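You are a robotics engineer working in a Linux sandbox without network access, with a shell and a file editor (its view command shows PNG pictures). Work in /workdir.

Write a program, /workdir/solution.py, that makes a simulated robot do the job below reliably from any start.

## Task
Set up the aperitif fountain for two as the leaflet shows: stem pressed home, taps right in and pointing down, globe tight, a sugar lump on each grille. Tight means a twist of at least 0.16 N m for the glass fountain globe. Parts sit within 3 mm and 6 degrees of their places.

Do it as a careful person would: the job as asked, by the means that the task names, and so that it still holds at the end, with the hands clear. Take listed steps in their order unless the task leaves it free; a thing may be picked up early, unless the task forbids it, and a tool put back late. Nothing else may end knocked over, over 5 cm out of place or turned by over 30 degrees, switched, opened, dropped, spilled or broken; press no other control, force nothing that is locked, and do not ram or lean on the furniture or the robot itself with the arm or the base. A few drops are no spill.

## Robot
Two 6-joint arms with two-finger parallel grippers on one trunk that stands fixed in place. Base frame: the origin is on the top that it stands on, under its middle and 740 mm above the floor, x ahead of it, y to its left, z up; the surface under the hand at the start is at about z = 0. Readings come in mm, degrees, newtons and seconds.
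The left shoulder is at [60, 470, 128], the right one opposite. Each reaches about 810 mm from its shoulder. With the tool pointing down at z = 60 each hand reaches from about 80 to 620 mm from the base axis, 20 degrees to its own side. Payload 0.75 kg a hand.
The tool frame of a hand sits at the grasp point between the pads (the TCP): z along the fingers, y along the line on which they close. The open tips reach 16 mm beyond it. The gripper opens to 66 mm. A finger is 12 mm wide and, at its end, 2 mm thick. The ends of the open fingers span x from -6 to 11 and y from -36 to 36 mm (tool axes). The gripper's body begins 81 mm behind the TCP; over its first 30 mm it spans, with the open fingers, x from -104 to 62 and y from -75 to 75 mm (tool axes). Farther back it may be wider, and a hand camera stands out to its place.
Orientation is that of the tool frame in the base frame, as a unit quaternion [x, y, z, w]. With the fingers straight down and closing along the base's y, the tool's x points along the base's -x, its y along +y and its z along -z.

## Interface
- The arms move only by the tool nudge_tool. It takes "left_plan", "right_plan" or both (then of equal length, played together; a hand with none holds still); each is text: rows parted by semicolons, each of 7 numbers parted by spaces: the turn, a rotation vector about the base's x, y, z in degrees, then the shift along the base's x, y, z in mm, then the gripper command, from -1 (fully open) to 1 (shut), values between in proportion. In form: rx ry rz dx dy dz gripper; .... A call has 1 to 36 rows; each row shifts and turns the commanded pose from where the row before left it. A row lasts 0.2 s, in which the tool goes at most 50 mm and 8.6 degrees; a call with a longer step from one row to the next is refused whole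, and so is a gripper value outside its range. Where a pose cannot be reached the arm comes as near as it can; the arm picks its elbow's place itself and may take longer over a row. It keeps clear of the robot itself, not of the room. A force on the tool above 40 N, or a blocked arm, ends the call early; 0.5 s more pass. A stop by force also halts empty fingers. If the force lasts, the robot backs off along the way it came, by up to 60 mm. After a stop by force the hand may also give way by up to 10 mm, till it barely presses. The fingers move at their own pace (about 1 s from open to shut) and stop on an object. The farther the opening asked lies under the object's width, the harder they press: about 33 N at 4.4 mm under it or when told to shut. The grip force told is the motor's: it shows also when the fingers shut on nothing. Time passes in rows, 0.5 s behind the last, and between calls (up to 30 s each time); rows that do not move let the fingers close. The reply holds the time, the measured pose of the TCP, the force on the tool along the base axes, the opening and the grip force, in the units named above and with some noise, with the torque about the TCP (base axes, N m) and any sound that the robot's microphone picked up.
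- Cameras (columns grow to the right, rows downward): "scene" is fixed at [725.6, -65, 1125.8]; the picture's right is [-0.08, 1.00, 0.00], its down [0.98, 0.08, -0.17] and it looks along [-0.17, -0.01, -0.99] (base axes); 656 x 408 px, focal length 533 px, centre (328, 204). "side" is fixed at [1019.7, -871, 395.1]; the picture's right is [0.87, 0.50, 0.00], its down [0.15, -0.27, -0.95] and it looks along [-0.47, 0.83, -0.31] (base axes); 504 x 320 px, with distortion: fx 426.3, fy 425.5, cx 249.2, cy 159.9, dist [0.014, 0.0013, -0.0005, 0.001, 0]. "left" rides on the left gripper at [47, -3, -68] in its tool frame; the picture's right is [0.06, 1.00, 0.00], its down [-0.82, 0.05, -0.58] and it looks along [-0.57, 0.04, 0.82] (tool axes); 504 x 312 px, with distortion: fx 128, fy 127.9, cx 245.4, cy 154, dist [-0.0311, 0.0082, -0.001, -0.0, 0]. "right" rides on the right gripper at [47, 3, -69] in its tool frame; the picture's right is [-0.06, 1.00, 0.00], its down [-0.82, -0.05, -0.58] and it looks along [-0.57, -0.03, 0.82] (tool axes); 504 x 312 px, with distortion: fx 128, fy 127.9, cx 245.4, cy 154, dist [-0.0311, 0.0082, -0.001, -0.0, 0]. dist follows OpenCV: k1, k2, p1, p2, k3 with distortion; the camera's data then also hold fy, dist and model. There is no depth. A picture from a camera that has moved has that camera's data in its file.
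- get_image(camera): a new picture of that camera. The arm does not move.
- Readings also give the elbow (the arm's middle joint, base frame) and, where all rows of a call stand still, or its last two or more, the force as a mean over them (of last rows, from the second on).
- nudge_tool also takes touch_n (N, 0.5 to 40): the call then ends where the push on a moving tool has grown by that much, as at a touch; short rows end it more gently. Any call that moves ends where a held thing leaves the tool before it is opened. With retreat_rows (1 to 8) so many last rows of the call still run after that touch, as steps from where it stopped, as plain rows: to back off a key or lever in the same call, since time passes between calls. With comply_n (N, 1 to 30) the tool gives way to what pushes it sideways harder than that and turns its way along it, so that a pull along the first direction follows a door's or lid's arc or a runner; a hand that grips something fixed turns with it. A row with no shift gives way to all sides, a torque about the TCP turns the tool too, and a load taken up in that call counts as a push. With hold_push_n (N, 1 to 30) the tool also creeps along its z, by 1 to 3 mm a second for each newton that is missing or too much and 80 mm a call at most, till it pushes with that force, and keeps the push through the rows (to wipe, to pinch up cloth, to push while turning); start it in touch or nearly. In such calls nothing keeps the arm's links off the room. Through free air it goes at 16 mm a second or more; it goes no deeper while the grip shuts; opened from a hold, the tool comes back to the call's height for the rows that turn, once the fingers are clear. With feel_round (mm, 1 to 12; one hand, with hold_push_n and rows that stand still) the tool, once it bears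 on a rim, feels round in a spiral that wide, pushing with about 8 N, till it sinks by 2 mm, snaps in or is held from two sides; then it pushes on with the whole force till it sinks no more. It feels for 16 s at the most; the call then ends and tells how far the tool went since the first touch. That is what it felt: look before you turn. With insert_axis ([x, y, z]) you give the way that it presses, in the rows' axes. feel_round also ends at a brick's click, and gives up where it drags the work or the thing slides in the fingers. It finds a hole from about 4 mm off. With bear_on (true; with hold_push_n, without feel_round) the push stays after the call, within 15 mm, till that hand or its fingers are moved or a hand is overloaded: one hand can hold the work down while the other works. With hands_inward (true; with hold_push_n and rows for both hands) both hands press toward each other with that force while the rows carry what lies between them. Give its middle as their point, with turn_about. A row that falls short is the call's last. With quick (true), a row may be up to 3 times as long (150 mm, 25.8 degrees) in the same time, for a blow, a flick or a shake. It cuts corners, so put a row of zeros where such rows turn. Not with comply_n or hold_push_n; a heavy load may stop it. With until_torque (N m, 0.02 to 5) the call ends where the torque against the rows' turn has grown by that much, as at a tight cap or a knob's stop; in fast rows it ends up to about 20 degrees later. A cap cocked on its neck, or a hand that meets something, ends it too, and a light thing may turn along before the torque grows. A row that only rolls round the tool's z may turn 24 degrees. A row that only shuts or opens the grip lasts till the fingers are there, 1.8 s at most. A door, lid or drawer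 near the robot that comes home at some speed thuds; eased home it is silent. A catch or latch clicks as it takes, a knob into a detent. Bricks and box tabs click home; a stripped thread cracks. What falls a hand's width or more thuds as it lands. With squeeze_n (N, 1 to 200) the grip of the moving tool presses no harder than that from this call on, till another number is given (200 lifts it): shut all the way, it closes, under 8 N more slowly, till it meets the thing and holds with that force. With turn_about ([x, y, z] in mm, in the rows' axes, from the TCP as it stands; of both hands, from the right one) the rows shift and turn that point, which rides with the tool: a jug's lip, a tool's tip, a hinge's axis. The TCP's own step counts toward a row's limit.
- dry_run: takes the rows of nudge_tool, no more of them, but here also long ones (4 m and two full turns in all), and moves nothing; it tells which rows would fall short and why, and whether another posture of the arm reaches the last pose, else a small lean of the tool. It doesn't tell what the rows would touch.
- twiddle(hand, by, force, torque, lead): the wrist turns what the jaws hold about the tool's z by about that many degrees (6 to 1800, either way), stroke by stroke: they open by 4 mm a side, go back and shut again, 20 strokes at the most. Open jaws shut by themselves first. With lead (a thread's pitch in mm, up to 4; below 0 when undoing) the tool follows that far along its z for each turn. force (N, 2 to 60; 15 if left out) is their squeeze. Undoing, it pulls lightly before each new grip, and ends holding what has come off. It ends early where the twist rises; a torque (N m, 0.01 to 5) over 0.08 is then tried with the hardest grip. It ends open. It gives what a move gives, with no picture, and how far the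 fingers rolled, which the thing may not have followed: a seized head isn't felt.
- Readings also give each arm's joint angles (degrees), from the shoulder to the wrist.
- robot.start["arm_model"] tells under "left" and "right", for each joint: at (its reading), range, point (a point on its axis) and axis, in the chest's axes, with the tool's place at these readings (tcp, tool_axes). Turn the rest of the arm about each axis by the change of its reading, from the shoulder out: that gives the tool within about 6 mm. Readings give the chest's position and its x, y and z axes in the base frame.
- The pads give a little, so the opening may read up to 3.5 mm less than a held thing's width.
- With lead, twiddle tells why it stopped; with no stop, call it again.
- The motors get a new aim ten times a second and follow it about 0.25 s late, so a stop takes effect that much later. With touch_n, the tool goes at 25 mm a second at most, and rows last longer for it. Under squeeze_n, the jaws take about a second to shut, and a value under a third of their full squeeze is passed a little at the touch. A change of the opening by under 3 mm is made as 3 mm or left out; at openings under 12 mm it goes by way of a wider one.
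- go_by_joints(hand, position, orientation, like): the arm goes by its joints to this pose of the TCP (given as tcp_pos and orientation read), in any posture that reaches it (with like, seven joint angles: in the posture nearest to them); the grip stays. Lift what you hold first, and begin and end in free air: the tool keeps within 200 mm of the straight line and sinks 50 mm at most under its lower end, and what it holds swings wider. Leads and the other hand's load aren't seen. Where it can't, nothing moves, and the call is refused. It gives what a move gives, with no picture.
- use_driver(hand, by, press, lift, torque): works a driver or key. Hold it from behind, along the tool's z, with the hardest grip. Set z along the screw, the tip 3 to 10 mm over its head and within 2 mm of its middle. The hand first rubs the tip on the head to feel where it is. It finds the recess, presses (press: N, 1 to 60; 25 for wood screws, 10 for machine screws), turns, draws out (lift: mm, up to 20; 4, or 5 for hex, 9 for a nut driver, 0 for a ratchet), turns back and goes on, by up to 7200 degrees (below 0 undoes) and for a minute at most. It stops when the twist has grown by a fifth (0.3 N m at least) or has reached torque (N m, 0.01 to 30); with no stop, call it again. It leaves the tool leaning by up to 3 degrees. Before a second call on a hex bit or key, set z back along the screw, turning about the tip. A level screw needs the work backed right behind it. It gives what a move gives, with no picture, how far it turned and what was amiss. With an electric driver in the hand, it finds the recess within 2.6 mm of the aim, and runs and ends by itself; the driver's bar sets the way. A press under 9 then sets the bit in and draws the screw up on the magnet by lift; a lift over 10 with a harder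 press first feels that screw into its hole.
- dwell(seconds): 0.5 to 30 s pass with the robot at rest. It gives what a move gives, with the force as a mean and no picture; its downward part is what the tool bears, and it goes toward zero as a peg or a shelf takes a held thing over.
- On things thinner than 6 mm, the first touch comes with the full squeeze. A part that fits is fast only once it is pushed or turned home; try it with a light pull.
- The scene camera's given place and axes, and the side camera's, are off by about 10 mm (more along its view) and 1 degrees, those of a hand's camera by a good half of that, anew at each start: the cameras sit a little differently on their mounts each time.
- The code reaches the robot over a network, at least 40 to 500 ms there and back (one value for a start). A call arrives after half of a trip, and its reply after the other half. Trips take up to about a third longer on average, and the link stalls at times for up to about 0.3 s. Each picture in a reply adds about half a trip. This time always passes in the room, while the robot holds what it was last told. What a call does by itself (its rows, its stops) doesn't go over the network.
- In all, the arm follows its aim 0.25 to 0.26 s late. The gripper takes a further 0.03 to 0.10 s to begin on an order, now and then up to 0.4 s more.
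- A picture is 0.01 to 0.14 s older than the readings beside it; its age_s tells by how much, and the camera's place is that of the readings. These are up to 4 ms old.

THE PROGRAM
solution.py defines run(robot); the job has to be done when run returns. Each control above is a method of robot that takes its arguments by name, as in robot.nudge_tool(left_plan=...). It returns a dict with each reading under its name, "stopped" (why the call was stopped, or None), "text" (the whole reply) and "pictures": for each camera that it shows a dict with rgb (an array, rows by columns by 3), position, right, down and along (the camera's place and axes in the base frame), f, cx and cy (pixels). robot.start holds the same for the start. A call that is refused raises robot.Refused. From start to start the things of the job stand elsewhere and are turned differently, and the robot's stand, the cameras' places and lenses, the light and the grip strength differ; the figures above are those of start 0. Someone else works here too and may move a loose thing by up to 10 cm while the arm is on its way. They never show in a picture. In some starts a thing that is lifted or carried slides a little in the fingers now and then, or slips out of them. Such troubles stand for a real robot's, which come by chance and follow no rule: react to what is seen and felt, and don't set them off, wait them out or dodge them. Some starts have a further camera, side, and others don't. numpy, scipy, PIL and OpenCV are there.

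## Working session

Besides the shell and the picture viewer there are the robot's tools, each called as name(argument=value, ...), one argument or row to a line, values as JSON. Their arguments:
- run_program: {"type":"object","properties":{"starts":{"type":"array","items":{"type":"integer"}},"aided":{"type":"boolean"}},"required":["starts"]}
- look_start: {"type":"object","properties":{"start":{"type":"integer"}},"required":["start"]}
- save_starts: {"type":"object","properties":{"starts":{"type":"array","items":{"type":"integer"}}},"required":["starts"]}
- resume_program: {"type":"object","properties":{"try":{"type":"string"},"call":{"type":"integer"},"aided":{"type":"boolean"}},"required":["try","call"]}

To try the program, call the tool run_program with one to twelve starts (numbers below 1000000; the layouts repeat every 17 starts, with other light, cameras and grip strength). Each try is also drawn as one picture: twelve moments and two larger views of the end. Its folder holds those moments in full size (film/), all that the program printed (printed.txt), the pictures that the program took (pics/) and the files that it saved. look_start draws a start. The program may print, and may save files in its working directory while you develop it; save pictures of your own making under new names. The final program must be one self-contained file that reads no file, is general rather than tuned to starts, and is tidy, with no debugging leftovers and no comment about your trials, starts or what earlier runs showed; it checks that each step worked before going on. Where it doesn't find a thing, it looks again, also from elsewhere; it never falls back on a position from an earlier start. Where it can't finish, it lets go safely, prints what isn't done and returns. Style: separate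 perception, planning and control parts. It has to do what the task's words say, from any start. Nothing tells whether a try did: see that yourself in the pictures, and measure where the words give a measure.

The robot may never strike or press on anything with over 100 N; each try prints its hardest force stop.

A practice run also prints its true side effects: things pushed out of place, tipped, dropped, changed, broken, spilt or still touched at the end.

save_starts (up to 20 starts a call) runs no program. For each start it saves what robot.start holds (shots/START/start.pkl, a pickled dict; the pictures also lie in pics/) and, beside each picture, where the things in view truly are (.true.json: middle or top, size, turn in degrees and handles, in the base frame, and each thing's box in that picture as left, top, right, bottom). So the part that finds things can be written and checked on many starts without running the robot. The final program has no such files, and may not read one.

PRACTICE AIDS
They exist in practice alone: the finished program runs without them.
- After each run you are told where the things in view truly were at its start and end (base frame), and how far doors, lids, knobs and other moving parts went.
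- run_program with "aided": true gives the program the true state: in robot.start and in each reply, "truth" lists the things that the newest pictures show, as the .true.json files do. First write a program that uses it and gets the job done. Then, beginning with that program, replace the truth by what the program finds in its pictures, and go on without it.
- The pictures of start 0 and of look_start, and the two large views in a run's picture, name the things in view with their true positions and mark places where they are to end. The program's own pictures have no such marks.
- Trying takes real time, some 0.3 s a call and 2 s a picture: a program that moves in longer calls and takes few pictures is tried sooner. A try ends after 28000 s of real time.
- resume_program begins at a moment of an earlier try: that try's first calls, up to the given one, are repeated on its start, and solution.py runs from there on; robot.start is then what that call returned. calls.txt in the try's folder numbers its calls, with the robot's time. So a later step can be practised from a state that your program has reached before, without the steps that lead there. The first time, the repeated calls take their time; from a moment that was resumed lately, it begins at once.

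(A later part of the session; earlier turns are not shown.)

```bash
cd /workdir && cat src/09_space.py src/10_grasp.py
```

```text
# ======================================================================================
# Planning
# ======================================================================================

class Space:
    """Where one arm is free to go, as the room is believed to be now. Joint angles are the true ones."""

    def __init__(self, room, side, ignored=(), alone=False):
        self.side, self.tool = side, room.tools[side]
        self.arm = copy.copy(self.tool.parent.arm)
        self.arm.shoulder = apply(self.tool.parent.stand, self.arm.shoulder)
        self.joints = self.tool.parent.joints + self.tool.parent.offsets
        self.load = np.zeros((0, 5))
        self.obstacles = list(room.clutter)
        for body in room.bodies:
            if body.parent is self.tool:
                self.carry(body.kind, body.local)
            elif body not in ignored and body.known:
                self.obstacles.append((body.shape, body.pose()))
        if not alone:
            self.obstacles.append(room.arm_as_balls(OTHER[side], gripper_balls(room.tools[OTHER[side]].gap)))

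    def carry(self, kind, pose_in_tool):
        self.load = np.column_stack([apply(pose_in_tool, kind.balls[:, :3]), kind.balls[:, 3:]])

    def postures(self, poses):
        """The joint angles for tool poses, well away from limits and singularities; else NaN."""
        joints = self.arm.solve(poses)[0]
        good = np.all((joints > self.arm.limits[:, 0] + 9) & (joints < self.arm.limits[:, 1] - 9), -1)
        return np.where((good & (joints[..., 2] > 31) & (joints[..., 4] > 17))[..., None], joints, np.nan)

    @staticmethod
    def strain(joints):
        """A cost that grows toward a stretched elbow, a straight wrist and the ends of the rolls."""
        def under(value, comfortable, span):
            return np.square(np.maximum(comfortable - value, 0) / span)

        rolls = under(-np.abs(joints[..., 3]), -110, 50) + under(-np.abs(joints[..., 5]), -140, 30)
        return np.nan_to_num(under(joints[..., 2], 58, 20) + under(joints[..., 4], 38, 16) + rolls, nan=np.inf)

    def slack(self, joints, gap, loaded=False, most=40.0):
        """How much room the arm has beyond its margins, in each of many postures."""
        flat = np.reshape(joints, (-1, 6))
        result, reached = np.full(len(flat), -np.inf), np.flatnonzero(~np.isnan(flat[:, 0]))
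        at_tool = np.vstack([gripper_balls(gap), self.load]) if loaded else gripper_balls(gap)
        for chunk in np.array_split(reached, 1 + len(reached) // 400) if len(reached) else ():
            centres, radii, margins = arm_balls(self.arm, flat[chunk], at_tool)
            keep_off = np.broadcast_to(radii + margins, centres.shape[:-1])
            free = np.minimum(centres[..., 2] - keep_off, most)
            for shape, pose in self.obstacles:
                near = norm(centres - apply(pose, shape.middle)) - shape.radius - keep_off < free
                if near.any():
                    room = shape.clearance(apply(inverse(pose), centres[near])) - keep_off[near]
                    free[near] = np.minimum(free[near], room)
            result[chunk] = free.min(1)
        return result.reshape(np.shape(joints)[:-1])

    def _passable(self, starts, ends, gap, wanted):
        """Whether straight joint moves keep clear; wanted gives the slack needed for each TCP place."""
        count = int(np.clip(np.abs(ends - starts).max() / 2.5, 4, 45))
        path = starts + np.linspace(0, 1, count + 1)[1:, None, None] * (ends - starts)
        return np.all(self.slack(path, gap, True, 25) >= wanted(place(self.arm.tcp(path))), 0)

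    def route(self, goal, gap):
        """Postures, straight between which the arm and its load get to the goal; None if there are none."""
        ends = np.array([self.joints, goal])
        places, slacks = place(self.arm.tcp(ends)), self.slack(ends, gap, True) - 2
        random = np.random.default_rng(0)
        for comfort, growth in ((22, 0.25), (9, 0.1)):
            def wanted(tcp):
                return np.minimum(comfort, (slacks + growth * norm(tcp[..., None, :] - places)).min(-1))

            if self._passable(ends[:1], ends[1:], gap, wanted)[0]:
                return [goal]
            for spread in (0.4, 1, 1.6):
                between = ends[0] + random.uniform(0, 1, (60, 1)) * (ends[1] - ends[0])
                vias = between + spread * random.normal([0, -14, 0, 0, 0, 0], [12, 12, 16, 18, 16, 18], (60, 6))
                vias = self.postures(self.arm.tcp(vias))
                vias = vias[self.slack(vias, gap, True) > comfort]
                if not len(vias):
                    continue
                cost = norm((vias[:, None] - ends) * [2, 2, 1.5, 1, 1, 0.7])
                leaving, arriving = (np.flatnonzero(self._passable(end[None], vias, gap, wanted)) for end in ends)
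                pairs = sorted(itertools.product(leaving, arriving),
                               key=lambda p: cost[p[0], 0] + cost[p[1], 1] + 1.5 * norm(vias[p[0]] - vias[p[1]]))
                for a, b in pairs[:12]:
                    if a == b or self._passable(vias[[a]], vias[[b]], gap, wanted)[0]:
                        return [vias[a], vias[b], goal]
        return None

    def views(self, point, reach, keep_off):
        """Postures in which the hand's camera sees a point from that far, and the directions it looks in."""
        tilts = [(0, 0)] + list(itertools.product((18, 34, 50, 66, 80), range(0, 360, 30)))
        turns = np.array([turn(Z, bearing) @ turn(Y, 180 - tilt) @ turn(Z, roll)
                          for tilt, bearing in tilts for roll in range(0, 360, 30)])
        aim = unit([-0.22, 0, 1])
        joints = self.postures(shift(point) @ turns @ shift(-EYE - reach * aim))
        good = self.slack(joints, Tool.OPEN, True) > keep_off
        return joints[good], turns[good, :3, :3] @ aim


def plan_view(room, side, point, reach, earlier=(), keep_off=12, but=None):
    """The best posture to see a point from, and its line of sight, which differs from earlier ones."""
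    space = Space(room, side)
    blockers = [(shape, inverse(at)) for shape, at in room.blockers(side, but)]
    around_it = point + 14 * np.vstack([np.eye(3), -np.eye(3), np.zeros((2, 3))])
    best = (np.inf, None, None)
    for more in range(0, 150, 30):
        if more / 25 > best[0]:
            break
        joints, sights = space.views(point, reach + more, keep_off)
        costs = space.strain(joints) + norm(joints - space.joints) / 200 + more / 25
        costs += angle_between(sights, -Z) / (45 if len(earlier) else 25)
        for line in earlier:
            costs += 6 * np.square(sights @ unit(line)) ** 2
        for i in np.argsort(costs)[:30]:
            if costs[i] < best[0]:
                eye, near = point - sights[i] * (reach + more), around_it - sights[i] * 24
                hidden = np.any([shape.hides(apply(at, eye), apply(at, near)) for shape, at in blockers], 0)
                best = min(best, (costs[i] + 6 * hidden.mean(), joints[i], sights[i]), key=lambda view: view[0])
    return best[1:]


PAD_X = 2.0         # the middle of the pads along the tool's x
HOVER = 19.0        # how far before the mouth of its seat a carried part first stops
BACK_OFF = 38.0     # how far behind a grip the open hand begins and ends


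def opening_for(width, taking=True):
    return min(width + (15 if taking else 8), Tool.OPEN)


@functools.cache
def grips(kind):
    """The ways to take a thing: TCP poses in its axes, the widths held, the pinches' middles, and costs."""
    turns = (turn(Z, [0, 180])[:, None] @ turn(Y, np.arange(0, 360, 10))).reshape(-1, 4, 4)
    found = []
    for (middle, axis, width, cost), depth in itertools.product(kind.pinches, (3, 7, 11)):
        poses = frame(middle, axis, Z if abs(axis[2]) < 0.7 else X) @ turn(X, 90) @ turns @ shift([-PAD_X, 0, -depth])
        for gap, back, needed in ((width + 3.5, 0, 0), *((opening_for(width), back, 1.5) for back in (0, 10, 22))):
            balls = gripper_balls(gap)
            room = kind.shape.clearance(apply(poses @ shift(-back * Z), balls[:, :3])) - balls[:, 3]
            poses = poses[np.all(room > needed + (balls[:, 4] > 2) * 3, 1)]
        found.extend((pose, width, middle, cost + (depth - 3) ** 2 / 130) for pose in poses)
    return [np.array(column) for column in zip(*found)]


class Stop:
    """Tool poses at which a thing might be taken or left, each with the ways to and from it."""

    def __init__(self, space, poses, way, taking, watched=None):
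        """poses has a row for each grip; way is the thing's shift to or from there, watched a point to keep in view."""
        self.space, self.taking = space, taking
        self.joints = space.postures(np.stack([poses, poses @ shift(-BACK_OFF * Z), shift(way) @ poses]))
        self.costs = np.max(space.strain(self.joints) * np.array([1, 0.7, 0.7])[:, None, None], 0)
        if watched is not None:
            aside = angle_between(apply(inverse(poses), watched) - EYE, GAZE)
            self.costs += np.clip((aside - 36) / 10, 0, 1.5)

    def best(self, row, width, least_slack=0):
        """The cost and the column of the best pose in a row that keeps clear of everything."""
        columns = np.argsort(self.costs[row])[:80]
        there, behind, under_way = self.joints[:, row, columns]
        opened = self.space.slack(np.stack([there, (2 * there + behind) / 3, behind]), opening_for(width, self.taking)).min(0)
        slack = np.minimum(opened, self.space.slack(under_way, width))
        costs = np.where(slack > least_slack, self.costs[row, columns] + np.square(np.maximum(7 - slack, 0) / 6), np.inf)
        return costs.min(), columns[costs.argmin()]


@dataclasses.dataclass
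class Transfer:
    """How one hand takes a thing to a goal. The thing's axes are first changed to alike ones."""
    cost: float
    side: str = None
    alike: np.ndarray = None
    grip: np.ndarray = None     # the TCP in the thing's axes
    middle: np.ndarray = None   # the point between the pads, in the tool's axes
    width: float = None
    goal: np.ndarray = None
    lift: np.ndarray = None     # the thing's first shift


def plan_transfer(space, kind, pose, goals, way, lift=45 * Z, limit=np.inf):
    """The best way for one arm to take a thing from its pose to one of some goals, which it nears from way."""
    poses, widths, middles, costs = grips(kind)
    ends = (goals[:, None] @ kind.alike).reshape(-1, 4, 4)
    take = Stop(space, pose @ kind.alike @ poses[:, None], lift, True)
    leave = Stop(space, ends @ poses[:, None], way, False, apply(goals[0], FITS[kind].tip) if len(goals) == 1 else None)
    least = costs + take.costs.min(1) + leave.costs.min(1)
    best = Transfer(limit)
    for row in np.argsort(least):
        if least[row] >= best.cost - 0.15:
            break
        taking, variant = take.best(row, widths[row])
        if costs[row] + taking + leave.costs[row].min() < best.cost:
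            leaving, end = leave.best(row, widths[row])
            if costs[row] + taking + leaving < best.cost:
                turned = kind.alike[end % len(kind.alike)]
                best = Transfer(costs[row] + taking + leaving, space.side, kind.alike[variant] @ inverse(turned),
                                turned @ poses[row], apply(inverse(poses[row]), middles[row]), widths[row],
                                goals[end // len(kind.alike)], lift)
    return best


def plan_either(room, part, pose, goals, way, lift=45 * Z):
    """The best transfer of a part from a pose to one of some goals, by either hand."""
    best = Transfer(np.inf)
    for side in SIDES:
        plan = plan_transfer(Space(room, side, [part], alone=True), part.kind, pose, goals, way, lift, best.cost)
        best = plan if plan.side else best
    return best


def approach(seat):
    return seat.way() * (FITS[seat.kind].depth + HOVER)


def plan_seating(room, part, pose, seat):
    return plan_either(room, part, pose, seat.pose()[None], approach(seat))


def plan_leaving(room, side, part, goals, way):
    """The best of some goals for a part as it lies in a hand: the cost, the goal, and the part's alike axes for it."""
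    kind, space = part.kind, Space(room, side, alone=True)
    ends = (goals[:, None] @ kind.alike).reshape(-1, 4, 4)
    watched = apply(goals[0], FITS[kind].tip) if len(goals) == 1 else None
    cost, end = Stop(space, (ends @ inverse(part.local))[None], way, False, watched).best(0, space.tool.gap + 1, -1)
    return cost, goals[end // len(kind.alike)], inverse(kind.alike[end % len(kind.alike)])


def free_spots(room, part):
    """Spots on the table or a board with room for a part, near each arm and between them."""
    grid = GRID[::3, ::3]
    grid = grid + Z * room.ground(grid)[..., None]
    free = (grid[..., 0] > 200) & (grid[..., 0] < room.front - 60)
    free &= cv2.morphologyEx(grid[..., 2], cv2.MORPH_GRADIENT, disc(1)) == 0
    for shape, pose in room.clutter + [(body.shape, body.pose()) for body in room.bodies if body is not part and body.known]:
        for height in (7, 35):
            free[free] = shape.clearance(apply(inverse(pose), grid[free] + height * Z)) > 6
    roomy = 3 * CELL * cv2.distanceTransform(free.astype(np.uint8), cv2.DIST_L2, 5) - part.shape.radius
    merit = np.minimum(roomy, 40) + 3 * np.minimum(roomy, 8)
    return np.array([grid.reshape(-1, 3)[(merit - norm(grid - wish) / 8).argmax()]
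                     for wish in ([450, 330, 0], [450, -330, 0], [370, 130, 0], [370, -130, 0])])


def plan_detour(room, part, seat):
    """A transfer that lays a part down elsewhere or otherwise, so that a hand can then take it to a seat."""
    best = Transfer(np.inf)
    for spot in sorted(free_spots(room, part), key=lambda spot: norm(spot - part.middle())):
        for rest in shift(spot) @ lying_poses(part.kind, 45, part.kind.rests):
            plan = plan_either(room, part, part.pose(), rest[None], 25 * Z)
            if plan.cost < best.cost:
                plan.cost += plan_seating(room, part, rest, seat).cost
                best = plan if plan.cost < best.cost else best
        if best.cost < 4:
            break
    return best


def plan_plinth(room, plinth):
    """A transfer that slides the plinth to where the arms reach both of its ends well; None if it may stay."""
    spaces = [Space(room, side, [plinth], alone=True) for side in SIDES]
    steps = np.array([(x, y, 0, 0, 0, angle) for x in range(-40, 1, 10) for y in range(-40, 41, 10)
                      for angle in range(-24, 25, 8) if np.hypot(x, y) < 43], float)
    goals = nudged(plinth.pose(), steps)
    bearings = np.array([*range(-110, 111, 20)])
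    slants = turn(Z, bearings)[:, None] @ turn(Y, [225, 230]) @ HALF_TURN[:, None, None]
    tools = (HALF_TURN @ shift([RING_X, 0, 112]))[:, None, None, None] @ slants
    past_the_stem = np.square(np.maximum(np.abs(bearings) - 90, 0) / 20)[:, None]
    left, right = (np.minimum((space.strain(space.postures(goals[:, None, None, None, None] @ tools)) + past_the_stem).min((2, 3, 4)), 8)
                   for space in spaces)
    costs = (left + right[:, ::-1]).min(1) + np.where(steps.any(1), 0.7 + norm(steps) / 90, 0)
    outline = np.column_stack([rounded(250, 120, (45, 29)), np.full(28, 4)])
    rim = np.vstack([along(a, b, 8) for a, b in zip(outline, np.roll(outline, 1, 0))])
    rim = np.vstack([rim, rim + 14 * Z])

    def clearance(step):
        points = apply(nudged(plinth.pose(), step), rim)
        return min(shape.clearance(apply(inverse(pose), points)).min() for shape, pose in spaces[0].obstacles)

    for i in np.argsort(costs):
        if not steps[i].any():
            return None
        if all(clearance(share * steps[i]) > min(clearance(0 * steps[i]) - 1, 12) for share in (1, 0.66, 0.33)):
            plan = plan_either(room, plinth, plinth.pose(), goals[[i]], 0 * Z, 0 * Z)
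            if plan.side:
                return plan
    return None


def plan_stroke(space, pose, choices, costs):
    """The longest turn, clockwise about the z of a pose, that one of some grips allows.

    Gives that grip as it is at the beginning, and the angle.
    """
    step, count = 6, 60
    turned = turn(Z, -step * np.arange(count)) @ choices[:, None]
    joints = space.postures(pose @ turned)
    good = space.strain(joints) < 1.3
    good[good] = space.slack(joints[good], Tool.OPEN) > 5
    onward = good & np.roll(good, -1, 1) & (np.abs(np.roll(joints, -1, 1) - joints).max(2) < 3 * step)
    runs = np.cumprod([np.roll(onward, -i, 1) for i in range(20)], 0)
    strains = np.minimum(space.strain(joints), 9)
    merit = sum(run * (1 - 0.4 * np.roll(strains, -i, 1)) for i, run in enumerate(runs)) - 8 * costs[:, None]
    row, first = np.unravel_index(merit.argmax(), merit.shape)
    return turned[row, first], step * runs[:, row, first].sum()
```

```bash
cd /workdir && cat src/11_hand.py src/12_job.py
```

```text
# ======================================================================================
# Control
# ======================================================================================

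class Trouble(Exception):
    """A step did not go as planned."""


class Hand:
    """Drives one arm and its gripper.

    Friction gives each joint some play: the command has to lead by a certain angle before the joint
    follows. That lead is known roughly for either direction and is learned from every free move.
    The joints are springs, so a further lead makes the hand push.
    """

    PARKED = np.array([0, -20, 100, 0, 90, 0.0])
    PLAY = np.array([0.14, 0.78, 0.42, 0.2, 0.22, 0.3])
    STIFFNESS = np.array([170, 270, 400, 62, 65, 10]) * RAD * 1000   # N mm for each degree

    def __init__(self, robot, room, side, pair):
        self.robot, self.room, self.side, self.pair = robot, room, side, pair
        self.tool = room.tools[side]
        self.linkage = self.tool.parent
        self.arm = self.linkage.arm
        self.command, self.command_sure = self.linkage.joints, False
        self.opening = Tool.OPEN
        self.pinch = np.zeros(3)                        # the point between the pads at which it holds
        self.heard = ""
        self.learned = np.zeros((2, 6))
        self.weight = 0.0                               # of what it carries, in N
        self.push = np.zeros(3)                         # the force that it is to exert ...
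        self.push_point = np.zeros(3)                   # ... at this point in the tool's axes
        self.reply = robot.start

    def levers(self, joints, point):
        """How a point in the tool's axes moves with each joint, in mm for a radian, as columns."""
        motions = self.arm.joint_twists(joints) / RAD
        return motions[:3] + np.cross(motions[3:].T, apply(self.arm.tcp(joints), point)).T

    def leads(self, joints):
        """The leads at which the joints begin to move down and up, as two rows."""
        forearm, wrist, tcp = (self.levers(joints, p)[2] / 1000 for p in (
            apply(inverse(self.arm.tcp(joints)), place(self.arm.links(joints)[2])), -Z * self.arm.tool, np.zeros(3)))
        sag = forearm * [0, 1.2, 0, 0, 0, 0] + wrist * [0, 1.3, 0.3, 0, 0, 0] + tcp * [0, 1.0, 0.6, 2.7, 1.0, 0]
        play = self.PLAY + np.abs(sag) * [0, 0.3, 0.3, 0, 0, 0]
        load = self.push @ self.levers(joints, self.push_point) + self.weight * tcp * 1000
        return sag + load / self.STIFFNESS + np.outer([-1, 1], play) + self.learned

    def note(self, reply):
        """Takes in a reply. A stop makes the robot command both arms to where they are."""
        self.reply = reply
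        self.heard += str(reply.get("heard", ""))
        self.room.read(reply)
        for hand in self.pair.values() if reply["stopped"] else ():
            hand.command, hand.command_sure = hand.linkage.joints, False
        return reply["stopped"]

    def command_directly(self, joints):
        """Lets the robot itself go to a posture, which also tells its exact command."""
        pose = self.arm.tcp(joints)
        if not self.note(self.robot.go_by_joints(
                hand=self.side, position=place(pose).tolist(), like=np.insert(joints, 2, 0).tolist(),
                orientation=Rotation.from_matrix(pose[:3, :3]).as_quat().tolist())):
            self.command, self.command_sure = joints, True

    def send(self, commands, **options):
        """Plays joint commands, one a row. Gives the reason if the robot stopped early."""
        commands = np.vstack([self.command, commands])
        poses = self.arm.tcp(commands)
        far, turned = distance(poses[1:], poses[:-1])
        parts = 1 + np.maximum(far / 46, turned / 8).astype(int)
        commands = np.vstack([np.linspace(a, b, n + 1)[1:] for a, b, n in zip(commands, commands[1:], parts)])
        grip = 1 - 2 * self.opening / Tool.OPEN
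        for first in range(0, len(commands), 36):
            poses = self.arm.tcp(np.vstack([self.command, commands[first:first + 36]]))
            rows = np.roll(difference(poses[1:], poses[:-1]), 3, 1)
            plan = "; ".join(" ".join(f"{value:.4f}" for value in (*row, grip)) for row in rows)
            if self.note(self.robot.nudge_tool(**{self.side + "_plan": plan}, **options)):
                return self.reply["stopped"]
            self.command = commands[first:first + 36][-1]
        return None

    def follow(self, path, speed, free=True, **options):
        """Moves the true joints along a path at that many mm a row, easing in and out.

        After a free move the command eases back into the play, so that the joints do not creep on.
        """
        start = self.linkage.joints
        path = np.vstack([start, np.asarray(path) - self.linkage.offsets])
        poses = self.arm.tcp(path)
        lengths = np.maximum(distance(poses[1:], poses[:-1])[0], norm(np.diff(path, axis=0) * [9, 9, 7, 5, 5, 4]))
        marks = np.concatenate([[0], np.cumsum(lengths + 1e-6)])
        count = 1 + int(marks[-1] / speed + 0.7)
        paces = np.minimum(1, np.minimum(np.arange(count) + 1, count - np.arange(count)) / 2.5)
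        targets = np.stack([np.interp(np.cumsum(paces) / paces.sum() * marks[-1], marks, q) for q in path.T], 1)
        down, up = self.leads(start)
        lean = np.clip((self.command - start - down) / np.maximum(up - down, 0.1), 0, 1)
        commands, run = [], np.zeros(6)
        for target, step in zip(targets, np.diff(np.vstack([start, targets]), axis=0)):
            lean = np.clip(lean + step / 0.04, 0, 1)
            run = np.where(run * step > 0, run + step, step)
            down, up = self.leads(target)
            commands.append(target + down + lean * (up - down))
        aim = commands[-1]
        if free:
            commands += [aim, aim, aim + (0.5 - lean) * (up - down) * [0, 0.6, 0.5, 0, 0, 0]]
        stopped = self.send(commands, **options)
        if free and not stopped:
            self._learn(aim, run)
        return stopped

    def _learn(self, aim, run):
        """Moves the leads of the direction in which each joint last ran toward those that it needed."""
        surplus = np.clip(aim - self.linkage.joints - self.leads(self.linkage.joints), -0.7, 0.7)
        news = np.where(np.outer([-1, 1], run) > 0.1, surplus * [0.35, 0.5, 0.3, 0.2, 0.2, 0.2], 0)
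        self.learned += news + 0.4 * news[::-1]
        middle, half = self.learned.mean(0), np.diff(self.learned, axis=0)[0] / 2
        self.learned = middle + np.outer([-1, 1], np.clip(half, -0.5 * self.PLAY, 0.6 * self.PLAY))

    def postures(self, poses):
        """The true joint angles that bring the true TCP to each of some poses in turn."""
        like = self.linkage.joints + self.linkage.offsets
        path = self.arm.nearest(inverse(self.linkage.stand) @ poses @ inverse(self.linkage.rest @ self.tool.local), like)
        if not np.abs(np.diff(np.vstack([like, path]), axis=0)).max() < 25:
            raise Trouble(f"the {self.side} hand cannot reach that far")
        return path

    def glide(self, goal, speed=12, **options):
        """Moves the TCP straight to a pose."""
        now = self.tool.pose()
        far, turned = distance(goal, now)
        shares = np.linspace(0, 1, 2 + int(far / 8 + turned / 3))[1:]
        return self.follow(self.postures(nudged(now, np.outer(shares, difference(goal, now)))), speed, **options)

    def travel(self, goal, speed=40):
        """Goes round all that is in the way to a pose of the TCP, or to a posture."""
        space = Space(self.room, self.side)
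        posture = goal if goal.ndim == 1 else space.postures(goal)
        path = None if np.isnan(posture[0]) else space.route(posture, max(self.tool.gap, self.opening))
        if path is None:
            raise Trouble(f"the {self.side} hand finds no way")
        if self.follow(path, speed) or f"{self.side} forearm leant" in self.reply["text"]:
            raise Trouble(f"the {self.side} arm met something on its way")
        if not self.command_sure and space.slack(posture, self.tool.gap, True) > 15:
            self.command_directly(self.command)

    def settle(self, goal, tolerance, point=np.zeros(3), weights=np.eye(3), tries=4):
        """Corrects the pose till a point in the tool's axes misses by less than the tolerance; gives the miss.

        The shoulder, which has most play, is left out of corrections that hardly need it.
        """
        for left in range(tries, -1, -1):
            now, joints = self.tool.pose(), self.linkage.joints + self.linkage.offsets
            miss = np.concatenate([weights @ (apply(goal, point) - apply(now, point)), 0.4 * difference(goal, now)[3:]])
            if norm(miss) < tolerance or not left:
                return norm(miss)
            rows = np.vstack([weights @ self.levers(joints, point) * RAD, 0.4 * self.arm.joint_twists(joints)[3:] / RAD])
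            step = np.linalg.solve(rows.T @ rows + 0.002 * np.eye(6), rows.T @ miss)
            rows[:, 1] = 0
            without = np.linalg.solve(rows.T @ rows + 0.002 * np.eye(6), rows.T @ miss)
            if self.follow([joints + (without if norm(rows @ without - miss) < 0.6 * tolerance else step)], 6):
                raise Trouble(f"the {self.side} hand met something")

    def relax(self):
        """Stops pushing and stays where it is."""
        self.push = np.zeros(3)
        easy = self.linkage.joints + self.leads(self.linkage.joints).mean(0)
        self.send([(self.command + easy) / 2, easy])

    def set_jaws(self, opening, squeeze=200):
        self.opening = opening
        self.send([self.command], squeeze_n=squeeze)
        for _ in range(3):
            if opening < 1 and self.reply[self.side + "_gripper_force"] > 1 or abs(self.tool.gap - opening) < 2.5:
                break
            self.send([self.command] * 2)


class Worker:
    """The two hands and their cameras at work on single parts."""

    PECKS = [np.zeros(3), *circle(1.4, 5)[[0, 2, 4, 1, 3]], *circle(2.8, 8)[[0, 3, 6, 1, 4, 7, 2, 5]]]

    def __init__(self, robot):
        self.robot = robot
        self.room = Room(robot.start)
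        self.hands = {}
        self.hands.update((side, Hand(robot, self.room, side, self.hands)) for side in SIDES)

    def photograph(self, camera):
        data = self.robot.get_image(camera=camera)["pictures"][camera]
        self.room.read_camera(camera, data)
        return Picture(camera, data)

    def look(self, camera, bodies=None):
        picture = self.photograph(camera)
        self.room.see(picture, bodies)
        return picture

    def park(self, side):
        hand = self.hands[side]
        if np.abs(hand.linkage.joints - Hand.PARKED).max() > 10:
            hand.travel(Hand.PARKED + hand.linkage.offsets)

    def view(self, side, point, reach, earlier=(), **options):
        """Brings a hand's camera to see a point; gives its line of sight."""
        posture, line = plan_view(self.room, side, point, reach, earlier, **options)
        if posture is None:
            raise Trouble(f"the {side} camera finds no place to look from")
        self.hands[side].travel(posture)
        return line

    def inspect(self, part):
        """Finds out from close by how a part lies."""
        side, kind = SIDES[int(part.middle()[1] < 0)], part.kind
        spot = part.middle()
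        spot[2] = self.room.ground(spot)
        part.known = False
        self.room.clutter.append((Balls(spot[None], np.array([min(2 * kind.shape.radius, 110)])), np.eye(4)))
        views, lines = [], []
        try:
            for _ in range(2):
                lines.append(self.view(side, part.middle(), 80 + 1.1 * kind.shape.radius, lines))
                views.append((self.look(side), self.room.blockers(side)))
        finally:
            self.room.clutter.pop()
        pose, _, match, _ = search_pose(kind, spot, views)
        if match < kind.least_match:
            raise Trouble(f"the {kind.name} is not where it was")
        part.reset(None, pose, [1.5] * 3 + [3] * 3, shift(apply(pose, kind.shape.middle)))
        part.known = part.inspected = True
        self.room.see(views[-1][0], [part])

    def grasp(self, part, transfer):
        """Shuts a hand on a part."""
        hand = self.hands[transfer.side]

        def behind(back):
            return part.pose() @ transfer.alike @ transfer.grip @ shift(-back * Z)

        hand.opening = opening_for(transfer.width)
        hand.travel(behind(BACK_OFF))
        part.loosen([0.7] * 3 + [0.5] * 3, shift(part.middle()))
        self.look(hand.side)
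        if not part.seen():
            raise Trouble(f"the {part.kind.name} is not where it was")
        hand.glide(behind(18))
        hand.settle(behind(18), 1.3, transfer.middle, np.diag([1, 1, 0.3]) @ inverse(behind(0))[:3, :3])
        hand.glide(behind(0), 6)
        if hand.settle(behind(0), 1.5, transfer.middle, tries=3) < 3.5:
            hand.set_jaws(0, FITS[part.kind].squeeze)
            if abs(hand.tool.gap + 1 - transfer.width) < 3.5:
                hand.pinch = transfer.middle
                return hand
        hand.set_jaws(opening_for(transfer.width))
        self.back_off(hand)
        raise Trouble(f"the fingers did not shut on the {part.kind.name} as planned")

    def take(self, part, transfer):
        """Shuts the hand on a part, which the pads line up and which then goes with them."""
        hand = self.grasp(part, transfer)
        pinch, planned = hand.tool.pose() @ shift(transfer.middle), transfer.grip @ shift(transfer.middle)
        slip = difference(inverse(pinch) @ part.pose() @ transfer.alike @ planned, np.eye(4)) * [1, 0, 1, 0, 1, 0]
        part.reset(hand.tool, pinch @ nudged(np.eye(4), slip) @ inverse(planned), [1, 0.4, 1, 1.5, 2.5, 1.5], pinch)
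        return hand

    def check_hold(self, hand, part):
        """Sees how a part lies in the fingers, where it may have slid."""
        if hand.tool.gap < 3:
            raise Trouble(f"the {part.kind.name} slipped out of the fingers")
        part.loosen([1, 0.1, 1, 0.5, 2, 0.5], hand.tool.pose() @ shift(hand.pinch))
        self.look(hand.side)

    def lift(self, hand, part):
        hand.weight = FITS[part.kind].weight
        hand.glide(shift(45 * Z) @ hand.tool.pose(), 14, free=False)
        self.check_hold(hand, part)

    def offset(self, part, seat):
        """Where the tip of a part is, from its place and in the axes of the seat."""
        tip = FITS[part.kind].tip
        return apply(inverse(seat.pose()) @ part.pose(), tip) - tip

    def height(self, part, seat):
        """How far a part still has to go into its seat."""
        return self.offset(part, seat) @ FITS[part.kind].way

    def held_at(self, part, seat, height, aside=0):
        """The TCP that holds a part at some height before its seat."""
        return seat.pose() @ shift(FITS[part.kind].way * height + aside) @ inverse(part.local)

    def line_up(self, hand, part, seat, height, aside=0, tolerance=0.7):
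        fit = FITS[part.kind]
        weights = (np.eye(3) - 0.75 * np.outer(fit.way, fit.way)) @ inverse(seat.pose())[:3, :3]
        hand.settle(self.held_at(part, seat, height, aside), tolerance, apply(part.local, fit.tip), weights, 5)

    def bring(self, hand, part, seat):
        """Holds a part before its seat, with the other hand's camera watching from aside."""
        fit = FITS[part.kind]
        hand.travel(self.held_at(part, seat, fit.depth + HOVER), 30)
        self.check_hold(hand, part)
        hand.glide(self.held_at(part, seat, fit.depth + 9))
        mouth = apply(seat.pose(), fit.tip + fit.way * (fit.depth + 8))
        own = mouth - place(self.room.cameras[hand.side].pose())
        self.view(OTHER[hand.side], mouth, 115, [own, seat.pose()[:3, :3] @ fit.way], keep_off=22, but=part)
        self.look(OTHER[hand.side])
        self.line_up(hand, part, seat, fit.depth + 5, tolerance=1.2)
        self.check_hold(hand, part)
        self.look(OTHER[hand.side])

    def press(self, hand, part, seat, aside, most, until=-5):
        """Moves a part toward its seat, pushing harder where it sticks, till it snaps in or goes no farther."""
        fit = FITS[part.kind]
        hand.push_point, hand.heard = apply(part.local, fit.tip), ""
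        force, gap, stuck = 0.0, hand.tool.gap, False
        for _ in range(30):
            before = self.height(part, seat)
            if before < until or hand.heard:
                break
            hand.push = -force * seat.pose()[:3, :3] @ fit.way
            if hand.glide(self.held_at(part, seat, before - 4.5, aside), 3, free=False) or abs(hand.tool.gap - gap) > 2:
                raise Trouble(f"the {part.kind.name} came loose in the fingers")
            if before - self.height(part, seat) > 0.8:
                stuck = False
            elif force < most:
                force = min(force + max(3, most / 6), most)
            elif stuck or most:
                break
            else:
                stuck = True

    def insert(self, hand, part, seat):
        """Finds the mouth of a seat with the tip of a part, by trying places round the likeliest one."""
        fit = FITS[part.kind]
        across, inside = frame(np.zeros(3), fit.way, Y), fit.depth - 3.5
        for count, peck in enumerate(self.PECKS):
            self.line_up(hand, part, seat, fit.depth + 3, apply(across, peck))
            self.press(hand, part, seat, apply(across, peck), fit.probe, inside - 2)
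            if self.height(part, seat) < inside:
                return
            hand.relax()
            hand.glide(self.held_at(part, seat, fit.depth + 4), 4, free=False)
            if count % 2 == 0:
                self.check_hold(hand, part)
                self.look(OTHER[hand.side])
        raise Trouble(f"the {part.kind.name} does not go in")

    def press_home(self, hand, part, seat):
        fit, offset = FITS[part.kind], self.offset(part, seat)
        self.press(hand, part, seat, offset - fit.way * (offset @ fit.way), fit.force)
        hand.relax()

    def let_go(self, hand, part, host):
        hand.weight = 0
        hand.relax()
        part.reset(host, part.pose(), [1] * 3 + [2] * 3, shift(part.middle()))
        hand.set_jaws(opening_for(hand.tool.gap + 1, False))

    def back_off(self, hand):
        hand.glide(hand.tool.pose() @ shift(-BACK_OFF * Z), 8, free=False)

    def drag(self, plinth, transfer):
        """Slides the plinth over the table by its socket."""
        hand = self.take(plinth, transfer)
        goal, force = transfer.goal @ transfer.grip, 8
        hand.push_point = hand.pinch
        for _ in range(8):
            rest = (place(goal) - place(hand.tool.pose())) * [1, 1, 0]
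            if norm(rest) < 10:
                break
            hand.push = force * unit(rest)
            before = hand.tool.pose()
            hand.glide(shift(unit(rest) * min(norm(rest), 40)) @ frame(place(before), goal[:3, 2], goal[:3, 0]), 8, free=False)
            force = min(force + 4 * (distance(hand.tool.pose(), before)[0] < 0.7 * min(norm(rest), 40)), 24)
        hand.relax()
        hand.set_jaws(opening_for(transfer.width))
        flat = frame(place(plinth.pose()) * [1, 1, 0], Z, transfer.goal[:3, 0])
        plinth.reset(None, flat, [4, 4, 0.3, 0.1, 0.1, 4])
        self.look(hand.side)
        self.back_off(hand)
        self.look(hand.side)

    def stroke(self, hand, globe, seat, sweep, **options):
        """Turns the held globe clockwise about its stud."""
        shares = np.linspace(0, 1, 1 + sweep // 3)[1:]
        start = self.held_at(globe, seat, self.height(globe, seat))
        axis = seat.pose()
        return hand.follow(hand.postures(turn_about(place(axis), axis[:3, 2], -sweep * shares) @ start), 18, free=False, **options)
```

```bash
cd /workdir && ls exp && cat exp/common.py exp/a1.py exp/s2.py dev.py ov.py
```

```text
a1.py
common.py
gather.py
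jit.py
jit2.py
resume.txt
s1.py
s2.py
skip.txt

import pickle,time,traceback,os,io
np.set_printoptions(precision=2,suppress=True,linewidth=200)
def things_of(e): return e['truth'] if isinstance(e['truth'],list) else e['truth']['things']
KINDS={k.name:k for k in (PLINTH,LEAFLET,STEM,GLASS,GRILLE,LUMP,TAP,KEY,GLOBE,*BOARDS.values())}
BY_WORD=dict(stem=STEM,glass=GLASS,grille=GRILLE,lump=LUMP,tap=TAP,key=KEY,globe=GLOBE)
OUT=[]
def say(*a):
    s=' '.join(('%.2f'%x if isinstance(x,(float,np.floating)) else str(x)) for x in a)
    open('trace.txt','a').write(s+'\n')
class Spy:
    """dev wrapper: counts and logs calls"""
    def __init__(s,robot): s.r=robot; s.start=robot.start; s.Refused=robot.Refused; s.n=0; s.log=[]; s.truth=None
    def __getattr__(s,name):
        def call(**k):
            r=getattr(s.r,name)(**k); s.n+=1
            if 'truth' in r and name=='get_image': s.truth=things_of(r)
            s.log.append((s.n,name,k,{a:b for a,b in r.items() if a not in('pictures',)}))
            if name!='get_image':
                extra=[l for l in r['text'].split('\n') if not l.startswith(('left_','right_','t:','chest'))]
                extra=[l for l in extra if l.strip()]
                extra=[l for l in extra if 'joints allow' not in l]
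                if extra or r.get('stopped'): say('  #',s.n,extra)
            return r
        return call
class Pk(pickle.Pickler):
    def persistent_id(s,o):
        if isinstance(o,Spy): return 'robot'
        if isinstance(o,Kind) and o.name in KINDS: return 'k'+o.name
        if isinstance(o,Shape):
            for k in KINDS.values():
                if o is k.shape: return 's'+k.name
        if isinstance(o,type) and o.__name__ in globals() and globals()[o.__name__] is o and o.__module__==Kind.__module__: return 'c'+o.__name__
    def reducer_override(s,o):
        if type(o).__module__==Kind.__module__ and not isinstance(o,type) and hasattr(o,'__dict__') and not callable(o):
            return object.__new__,(type(o),),{k:v for k,v in o.__dict__.items() if k not in('tints','standout','colours','greenery')}
        return NotImplemented
def unpk(f,robot):
    class U(pickle.Unpickler):
        def persistent_load(s,i):
            return robot if i=='robot' else KINDS[i[1:]] if i[0]=='k' else KINDS[i[1:]].shape if i[0]=='s' else globals()[i[1:]]
    return U(open(f,'rb') if isinstance(f,str) else f).load()
def checkpoint(w,tag,*more):
    os.makedirs('ck',exist_ok=True); Pk(open('ck/%04d_%s.pkl'%(w.robot.n,tag),'wb')).dump((w.robot.n,w,*more)); say('== checkpoint',w.robot.n,tag)
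def overlay(room,P,n):
    os.makedirs('ov',exist_ok=True); k=2.4
    im=cv2.resize(np.clip(P.rgb[...,::-1],0,255).astype(np.uint8),None,fx=k,fy=k,interpolation=cv2.INTER_CUBIC)
    P.pose=room.cameras[P.camera].pose()
    for b in room.bodies:
        if b.known and b.kind is not LEAFLET:
            for p in Edges(P,b.shape,b.pose(),room.blockers(P.camera,b),spacing=3).pixels:
                cv2.circle(im,(int(((p[0]+.5)*k-.5)*16),int(((p[1]+.5)*k-.5)*16)),14,(0,255,0) if b.seen() else (0,0,255) if b.match else (255,0,255),-1,cv2.LINE_AA,4)
    cv2.imwrite('ov/%04d_%s.jpg'%(n,P.camera),im,[1,80])
def snapshot(w,P):
    import zlib
    os.makedirs('st',exist_ok=True); f=io.BytesIO(); Q=copy.copy(P); Q.rgb=P.rgb.astype(np.uint8)
    Pk(f).dump((w.room,Q,w.robot.truth)); open('st/%04d_%s.z'%(w.robot.n,P.camera),'wb').write(zlib.compress(f.getvalue(),1))
def unsnap(fn):
    import zlib
    room,P,truth=unpk(io.BytesIO(zlib.decompress(open(fn,'rb').read())),None); P.rgb=P.rgb.astype(np.float32)
    return room,P,truth
def look(w,camera,bodies=None):
    t=time.time(); P=w.photograph(camera); snapshot(w,P); w.room.see(P,bodies)
    say('  look',w.robot.n,camera,' '.join('%s:%.2f'%(b.kind.name.split()[-1],b.match) for b in w.room.bodies if b.match is not None and b.known),'(%.1fs)'%(time.time()-t))
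    overlay(w.room,P,w.robot.n); return P
Worker.look=look
def traced(cls,name,fn):
    f=getattr(cls,name)
    def g(*a,**k):
        r=f(*a,**k); fn(r,*a,**k); return r
    setattr(cls,name,g)
def state(h):
    r=h.reply; s=h.side
    return 'F',np.array(r[s+'_contact_force']),'T',np.array(r[s+'_ft_torque']),'gap',h.tool.gap,'sur',h.command-h.linkage.joints-h.leads(h.linkage.joints).mean(0)
traced(Hand,'glide',lambda r,h,goal,*a,**k:say('    glide',h.robot.n,h.side[0],'miss',difference(h.tool.pose(),goal).round(1),'push',float(norm(h.push)),*state(h)))
traced(Hand,'settle',lambda r,h,goal,*a,**k:say('    settle',h.robot.n,h.side[0],'%.1f'%r,difference(h.tool.pose(),goal).round(1)))
traced(Hand,'travel',lambda r,h,goal,*a,**k:say('    travel',h.robot.n,h.side[0],'q',h.linkage.joints.round(0),'miss',difference(h.tool.pose(),goal).round(1) if goal.ndim>1 else ''))
traced(Hand,'set_jaws',lambda r,h,*a,**k:say('    jaws',h.robot.n,a,'gap',h.tool.gap,'grip',h.reply[h.side+'_gripper_force']))
def true_of(w,part):
    c=[t for t in w.robot.truth or [] if 'size' in t and not t['name'].startswith('board') and t['name'].split()[-1]==part.kind.name.split()[-1]]
    if not c: return 'no truth'
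    t=min(c,key=lambda t:norm(t['centre']-part.middle())); return t['centre'],t['yaw'],t['tilt'],'est',part.middle(),float(heading(part.pose()[:3,0])),float(angle_between(part.pose()[:3,2],Z))
def rel(part,seat): return difference(inverse(seat.pose())@part.pose()@shift(FITS[part.kind].tip),shift(FITS[part.kind].tip))
def aided_setup(w):
    room=w.room
    for h in w.hands.values(): h.command_directly(Hand.PARKED)
    for s in SIDES: say('mount',room.calibrate_mount(w.photograph(s)))
    P=w.photograph('scene'); T=[t for t in w.robot.truth if 'size' in t]; sg=[2,2,.1,.05,.05,1]
    T+=[t for t in things_of(w.robot.start) if 'size' in t and t['name'] not in [u['name'] for u in T]]; say([t['name'].split()[-1] for t in T])
    for t in T:
        n=t['name']; pose=shift(np.array(t['centre'])*[1,1,0])@turn(Z,t['yaw'])
        if n.startswith('board'): room.add(BOARDS['left' if 'stem' in n else 'right'],pose,sg)
        elif 'plinth' in n: room.add(PLINTH,pose,sg)
        elif 'leaflet' in n: room.add(LEAFLET,pose@turn(Z,-90)@shift(96*X),sg)
    for t in things_of(w.robot.start)+w.robot.truth:
        if 'shirt' in t['name'] and not room.clutter: room.clutter.append((Balls(np.array([[326,t['centre'][1],-20]]),np.array([110])),np.eye(4)))
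    room.see(P)
    for t in T:
        k=BY_WORD.get(t['name'].split()[-1])
        if k and not t['name'].startswith('board'):
            spot=np.array(t['centre'],float); spot[2]=room.ground(spot)
            pose,_,m,_=search_pose(k,spot,[(P,room.blockers('scene'))],3); b=room.add(k,pose,[3,3,3,6,6,6]); say(k.name,m,*true_of(w,b))
def run(robot):
    spy=Spy(robot)
    try: main(spy)
    except Exception: traceback.print_exc(); say(traceback.format_exc())
    pickle.dump(spy.log,open('log.pkl','wb'))

def finish_part(w,hand,part,seat,tr):
    plinth=[b for b in w.room.bodies if b.kind is PLINTH][0]
    w.insert(hand,part,seat); say('inside',rel(part,seat)); checkpoint(w,'inside',part,seat,tr)
    if part.kind is GLOBE: return True
    w.press_home(hand,part,seat); say('home',rel(part,seat),hand.heard); snapped='snap' in hand.heard or 'click' in hand.heard
    w.check_hold(hand,part); w.look(OTHER[hand.side]); say('seen home',rel(part,seat),*true_of(w,part))
    w.let_go(hand,part,seat.host); w.back_off(hand)
    part.reset(seat.host,seat.pose(),[.4]*3+[.4]*3 if snapped else [1]*3+[1.5]*3,shift(part.middle()))
    for s in SIDES: w.look(s)
    say('released',rel(part,seat),*true_of(w,part),*true_of(w,plinth)); part.seat=seat
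    for s in SIDES: w.park(s)
def main(robot):
    ck=open('/workdir/exp/resume.txt').read().split(); skip=open('/workdir/exp/skip.txt').read().split()
    if ck:
        robot.n,w,*more=unpk(ck[0],robot); room=w.room; room.read(robot.start)
        if more and finish_part(w,w.hands[more[2].side],*more): return
    else:
        w=Worker(robot); room=w.room; aided_setup(w)
        plinth=[b for b in room.bodies if b.kind is PLINTH][0]
        tr=plan_plinth(room,plinth)
        if tr: say('drag',tr.side,tr.cost,place(tr.goal)); w.drag(plinth,tr); say('dragged',*true_of(w,plinth)); w.park(tr.side)
    plinth=[b for b in room.bodies if b.kind is PLINTH][0]
    for kind,hostkind,locs in STEPS:
        while kind.name.split()[-1] not in skip:
            seats=[Seat(h,l) for h in room.bodies if h.kind is hostkind and (h.seat or h.kind is PLINTH) for l in locs if not any(b.seat and b.seat.host is h and np.allclose(b.seat.local,l) for b in room.bodies)]
            parts=[b for b in room.bodies if b.kind is kind and not b.seat]
            if not parts or not seats: break
            checkpoint(w,kind.name.split()[-1])
            for part in parts:
                if not part.inspected: w.inspect(part); say('inspected',kind.name,*true_of(w,part))
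            plans=[[(plan_seating(room,p,s),p,s) for s in seats] for p in parts]; say('costs',np.array([[x[0].cost for x in r] for r in plans]))
            pairs=min(([plans[i][j] for j,i in enumerate(o)] for o in itertools.permutations(range(len(parts)),len(seats))),key=lambda ps:sum(min(p[0].cost,20) for p in ps))
            tr,part,seat=max(pairs,key=lambda p:p[0].cost if p[0].side else -1); fit=FITS[kind]
            if not tr.side: say('NO PLAN',kind.name); break
            say('plan',tr.side,tr.cost,tr.width,'tilt at goal',float(angle_between((tr.goal@tr.grip)[:3,2],-Z)),'x up',float((tr.goal@tr.grip)[2,0]),place(tr.grip))
            w.park(OTHER[tr.side])
            hand=w.take(part,tr); say('taken',difference(inverse(part.local),tr.grip))
            w.lift(hand,part); say('lifted',difference(inverse(part.local),tr.grip),*true_of(w,part))
            if kind is GLOBE:
                g,sweep=plan_stroke(Space(room,hand.side,alone=True),seat.pose(),inverse(part.local)[None],np.zeros(1)); part.local=inverse(g); say('sweep',sweep)
            w.bring(hand,part,seat); say('brought',rel(part,seat),*true_of(w,part),*true_of(w,plinth)); checkpoint(w,'brought',part,seat,tr)
            if finish_part(w,hand,part,seat,tr): return
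def main(robot):
    _,w,globe,seat,tr,g,sweep=unpk('/workdir/runs/018_start9/ck/0285_stroke.pkl',robot); room=w.room; room.read(robot.start); robot.n=458
    hand=w.hands[tr.side]; other=OTHER[tr.side]; hand.push=np.zeros(3)
    plinth=[b for b in room.bodies if b.kind is PLINTH][0]
    hand.command_directly(hand.linkage.joints+hand.leads(hand.linkage.joints).mean(0))
    globe.reset(seat.host,shift(Z*1)@seat.pose(),[.5,.5,2,.2,.2,.2]); w.look(hand.side); w.look(other); say('now',rel(globe,seat),*true_of(w,globe))
    for squeeze in (0,6,9,12,0,15,19,24):
        at=seat.pose(); axis=seat.pose()
        start=at@g
        hand.glide(start,25); hand.settle(start,1.5)
        if squeeze: hand.set_jaws(0,squeeze); hand.send([hand.command]*2)
        say('shut',squeeze,*state(hand),hand.reply[hand.side+'_gripper_force'])
        arc=turn_about(place(axis),axis[:3,2],-90*np.linspace(0,1,31))@start
        Ts=[]
        for piece in np.array_split(hand.postures(arc[1:]),6):
            hand.follow(piece,18,free=False); Ts.append([hand.reply[hand.side+'_ft_torque'][2],hand.reply[hand.side+'_gripper_force'],hand.tool.gap,hand.reply[hand.side+'_contact_force'][2]])
        say(np.array(Ts).T)
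        hand.relax(); hand.set_jaws(66); plinth.loosen([3,3,0,0,0,3]); w.look(other); w.look(hand.side); say('   seen',rel(globe,seat),*true_of(w,globe),*true_of(w,plinth))
        hand.follow(hand.postures(arc[::-1]),30)
    w.back_off(hand)
import glob,pickle,sys,time,json,os
for _f in sorted(glob.glob('/workdir/src/[0-9][0-9]_*.py')): exec(compile(open(_f).read(),_f,'exec'))
np.set_printoptions(precision=2,suppress=True,linewidth=200)
def load(p): return pickle.load(open(p,'rb'))
def start_of(s): return load(f'/workdir/shots/{s}/start.pkl')
def sheet(tiles,cols,fn='/workdir/v/a.jpg'):
    tiles=list(tiles)
    while len(tiles)%cols: tiles.append(tiles[0]*0)
    cv2.imwrite(fn,np.vstack([np.hstack(tiles[i:i+cols]) for i in range(0,len(tiles),cols)]),[1,88])
def zoom(P,uv,half,size,marks=(),gamma=0.85,label=''):
    size=np.broadcast_to(size,2); k=size[0]/(2*half); M=np.array([[k,0,size[0]/2-uv[0]*k],[0,k,size[1]/2-uv[1]*k]])
    im=cv2.warpAffine(P.rgb[...,::-1],M,tuple(int(s) for s in size),flags=cv2.INTER_CUBIC)
    im=np.ascontiguousarray((255*(np.clip(im,0,255)/255.)**gamma).astype(np.uint8))
    for pts,col in marks:
        for p in np.asarray(pts).reshape(-1,2)@M[:,:2].T+M[:,2]:
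            if np.all(np.abs(p)<5000): cv2.circle(im,(int(p[0]*16),int(p[1]*16)),18,col,-1,cv2.LINE_AA,4)
    cv2.putText(im,str(label),(4,16),0,0.5,(0,0,255),1)
    return im
def tcp_read(r,h):
    T=shift(r[h+'_tcp_pos']); T[:3,:3]=Rotation.from_quat(r[h+'_orientation']).as_matrix(); return T
import sys,cv2,glob,numpy as np
run=sys.argv[1]; run=glob.glob('/workdir/runs/'+run+'*')[0]
ims=[]
for n in sys.argv[2:]:
    f=sorted(glob.glob(f'{run}/ov/{int(n):04d}_*.jpg'))[0]; im=cv2.imread(f)
    if 'scene' not in f: im=im[:,200:1000]
    im=cv2.resize(im,(800,749)); cv2.putText(im,f.split('/')[-1],(5,20),0,0.7,(0,0,255),2); ims.append(im)
while len(ims)%2: ims.append(ims[0]*0)
cv2.imwrite('/workdir/v/a.jpg',np.vstack([np.hstack(ims[i:i+2]) for i in range(0,len(ims),2)]),[1,85])
```

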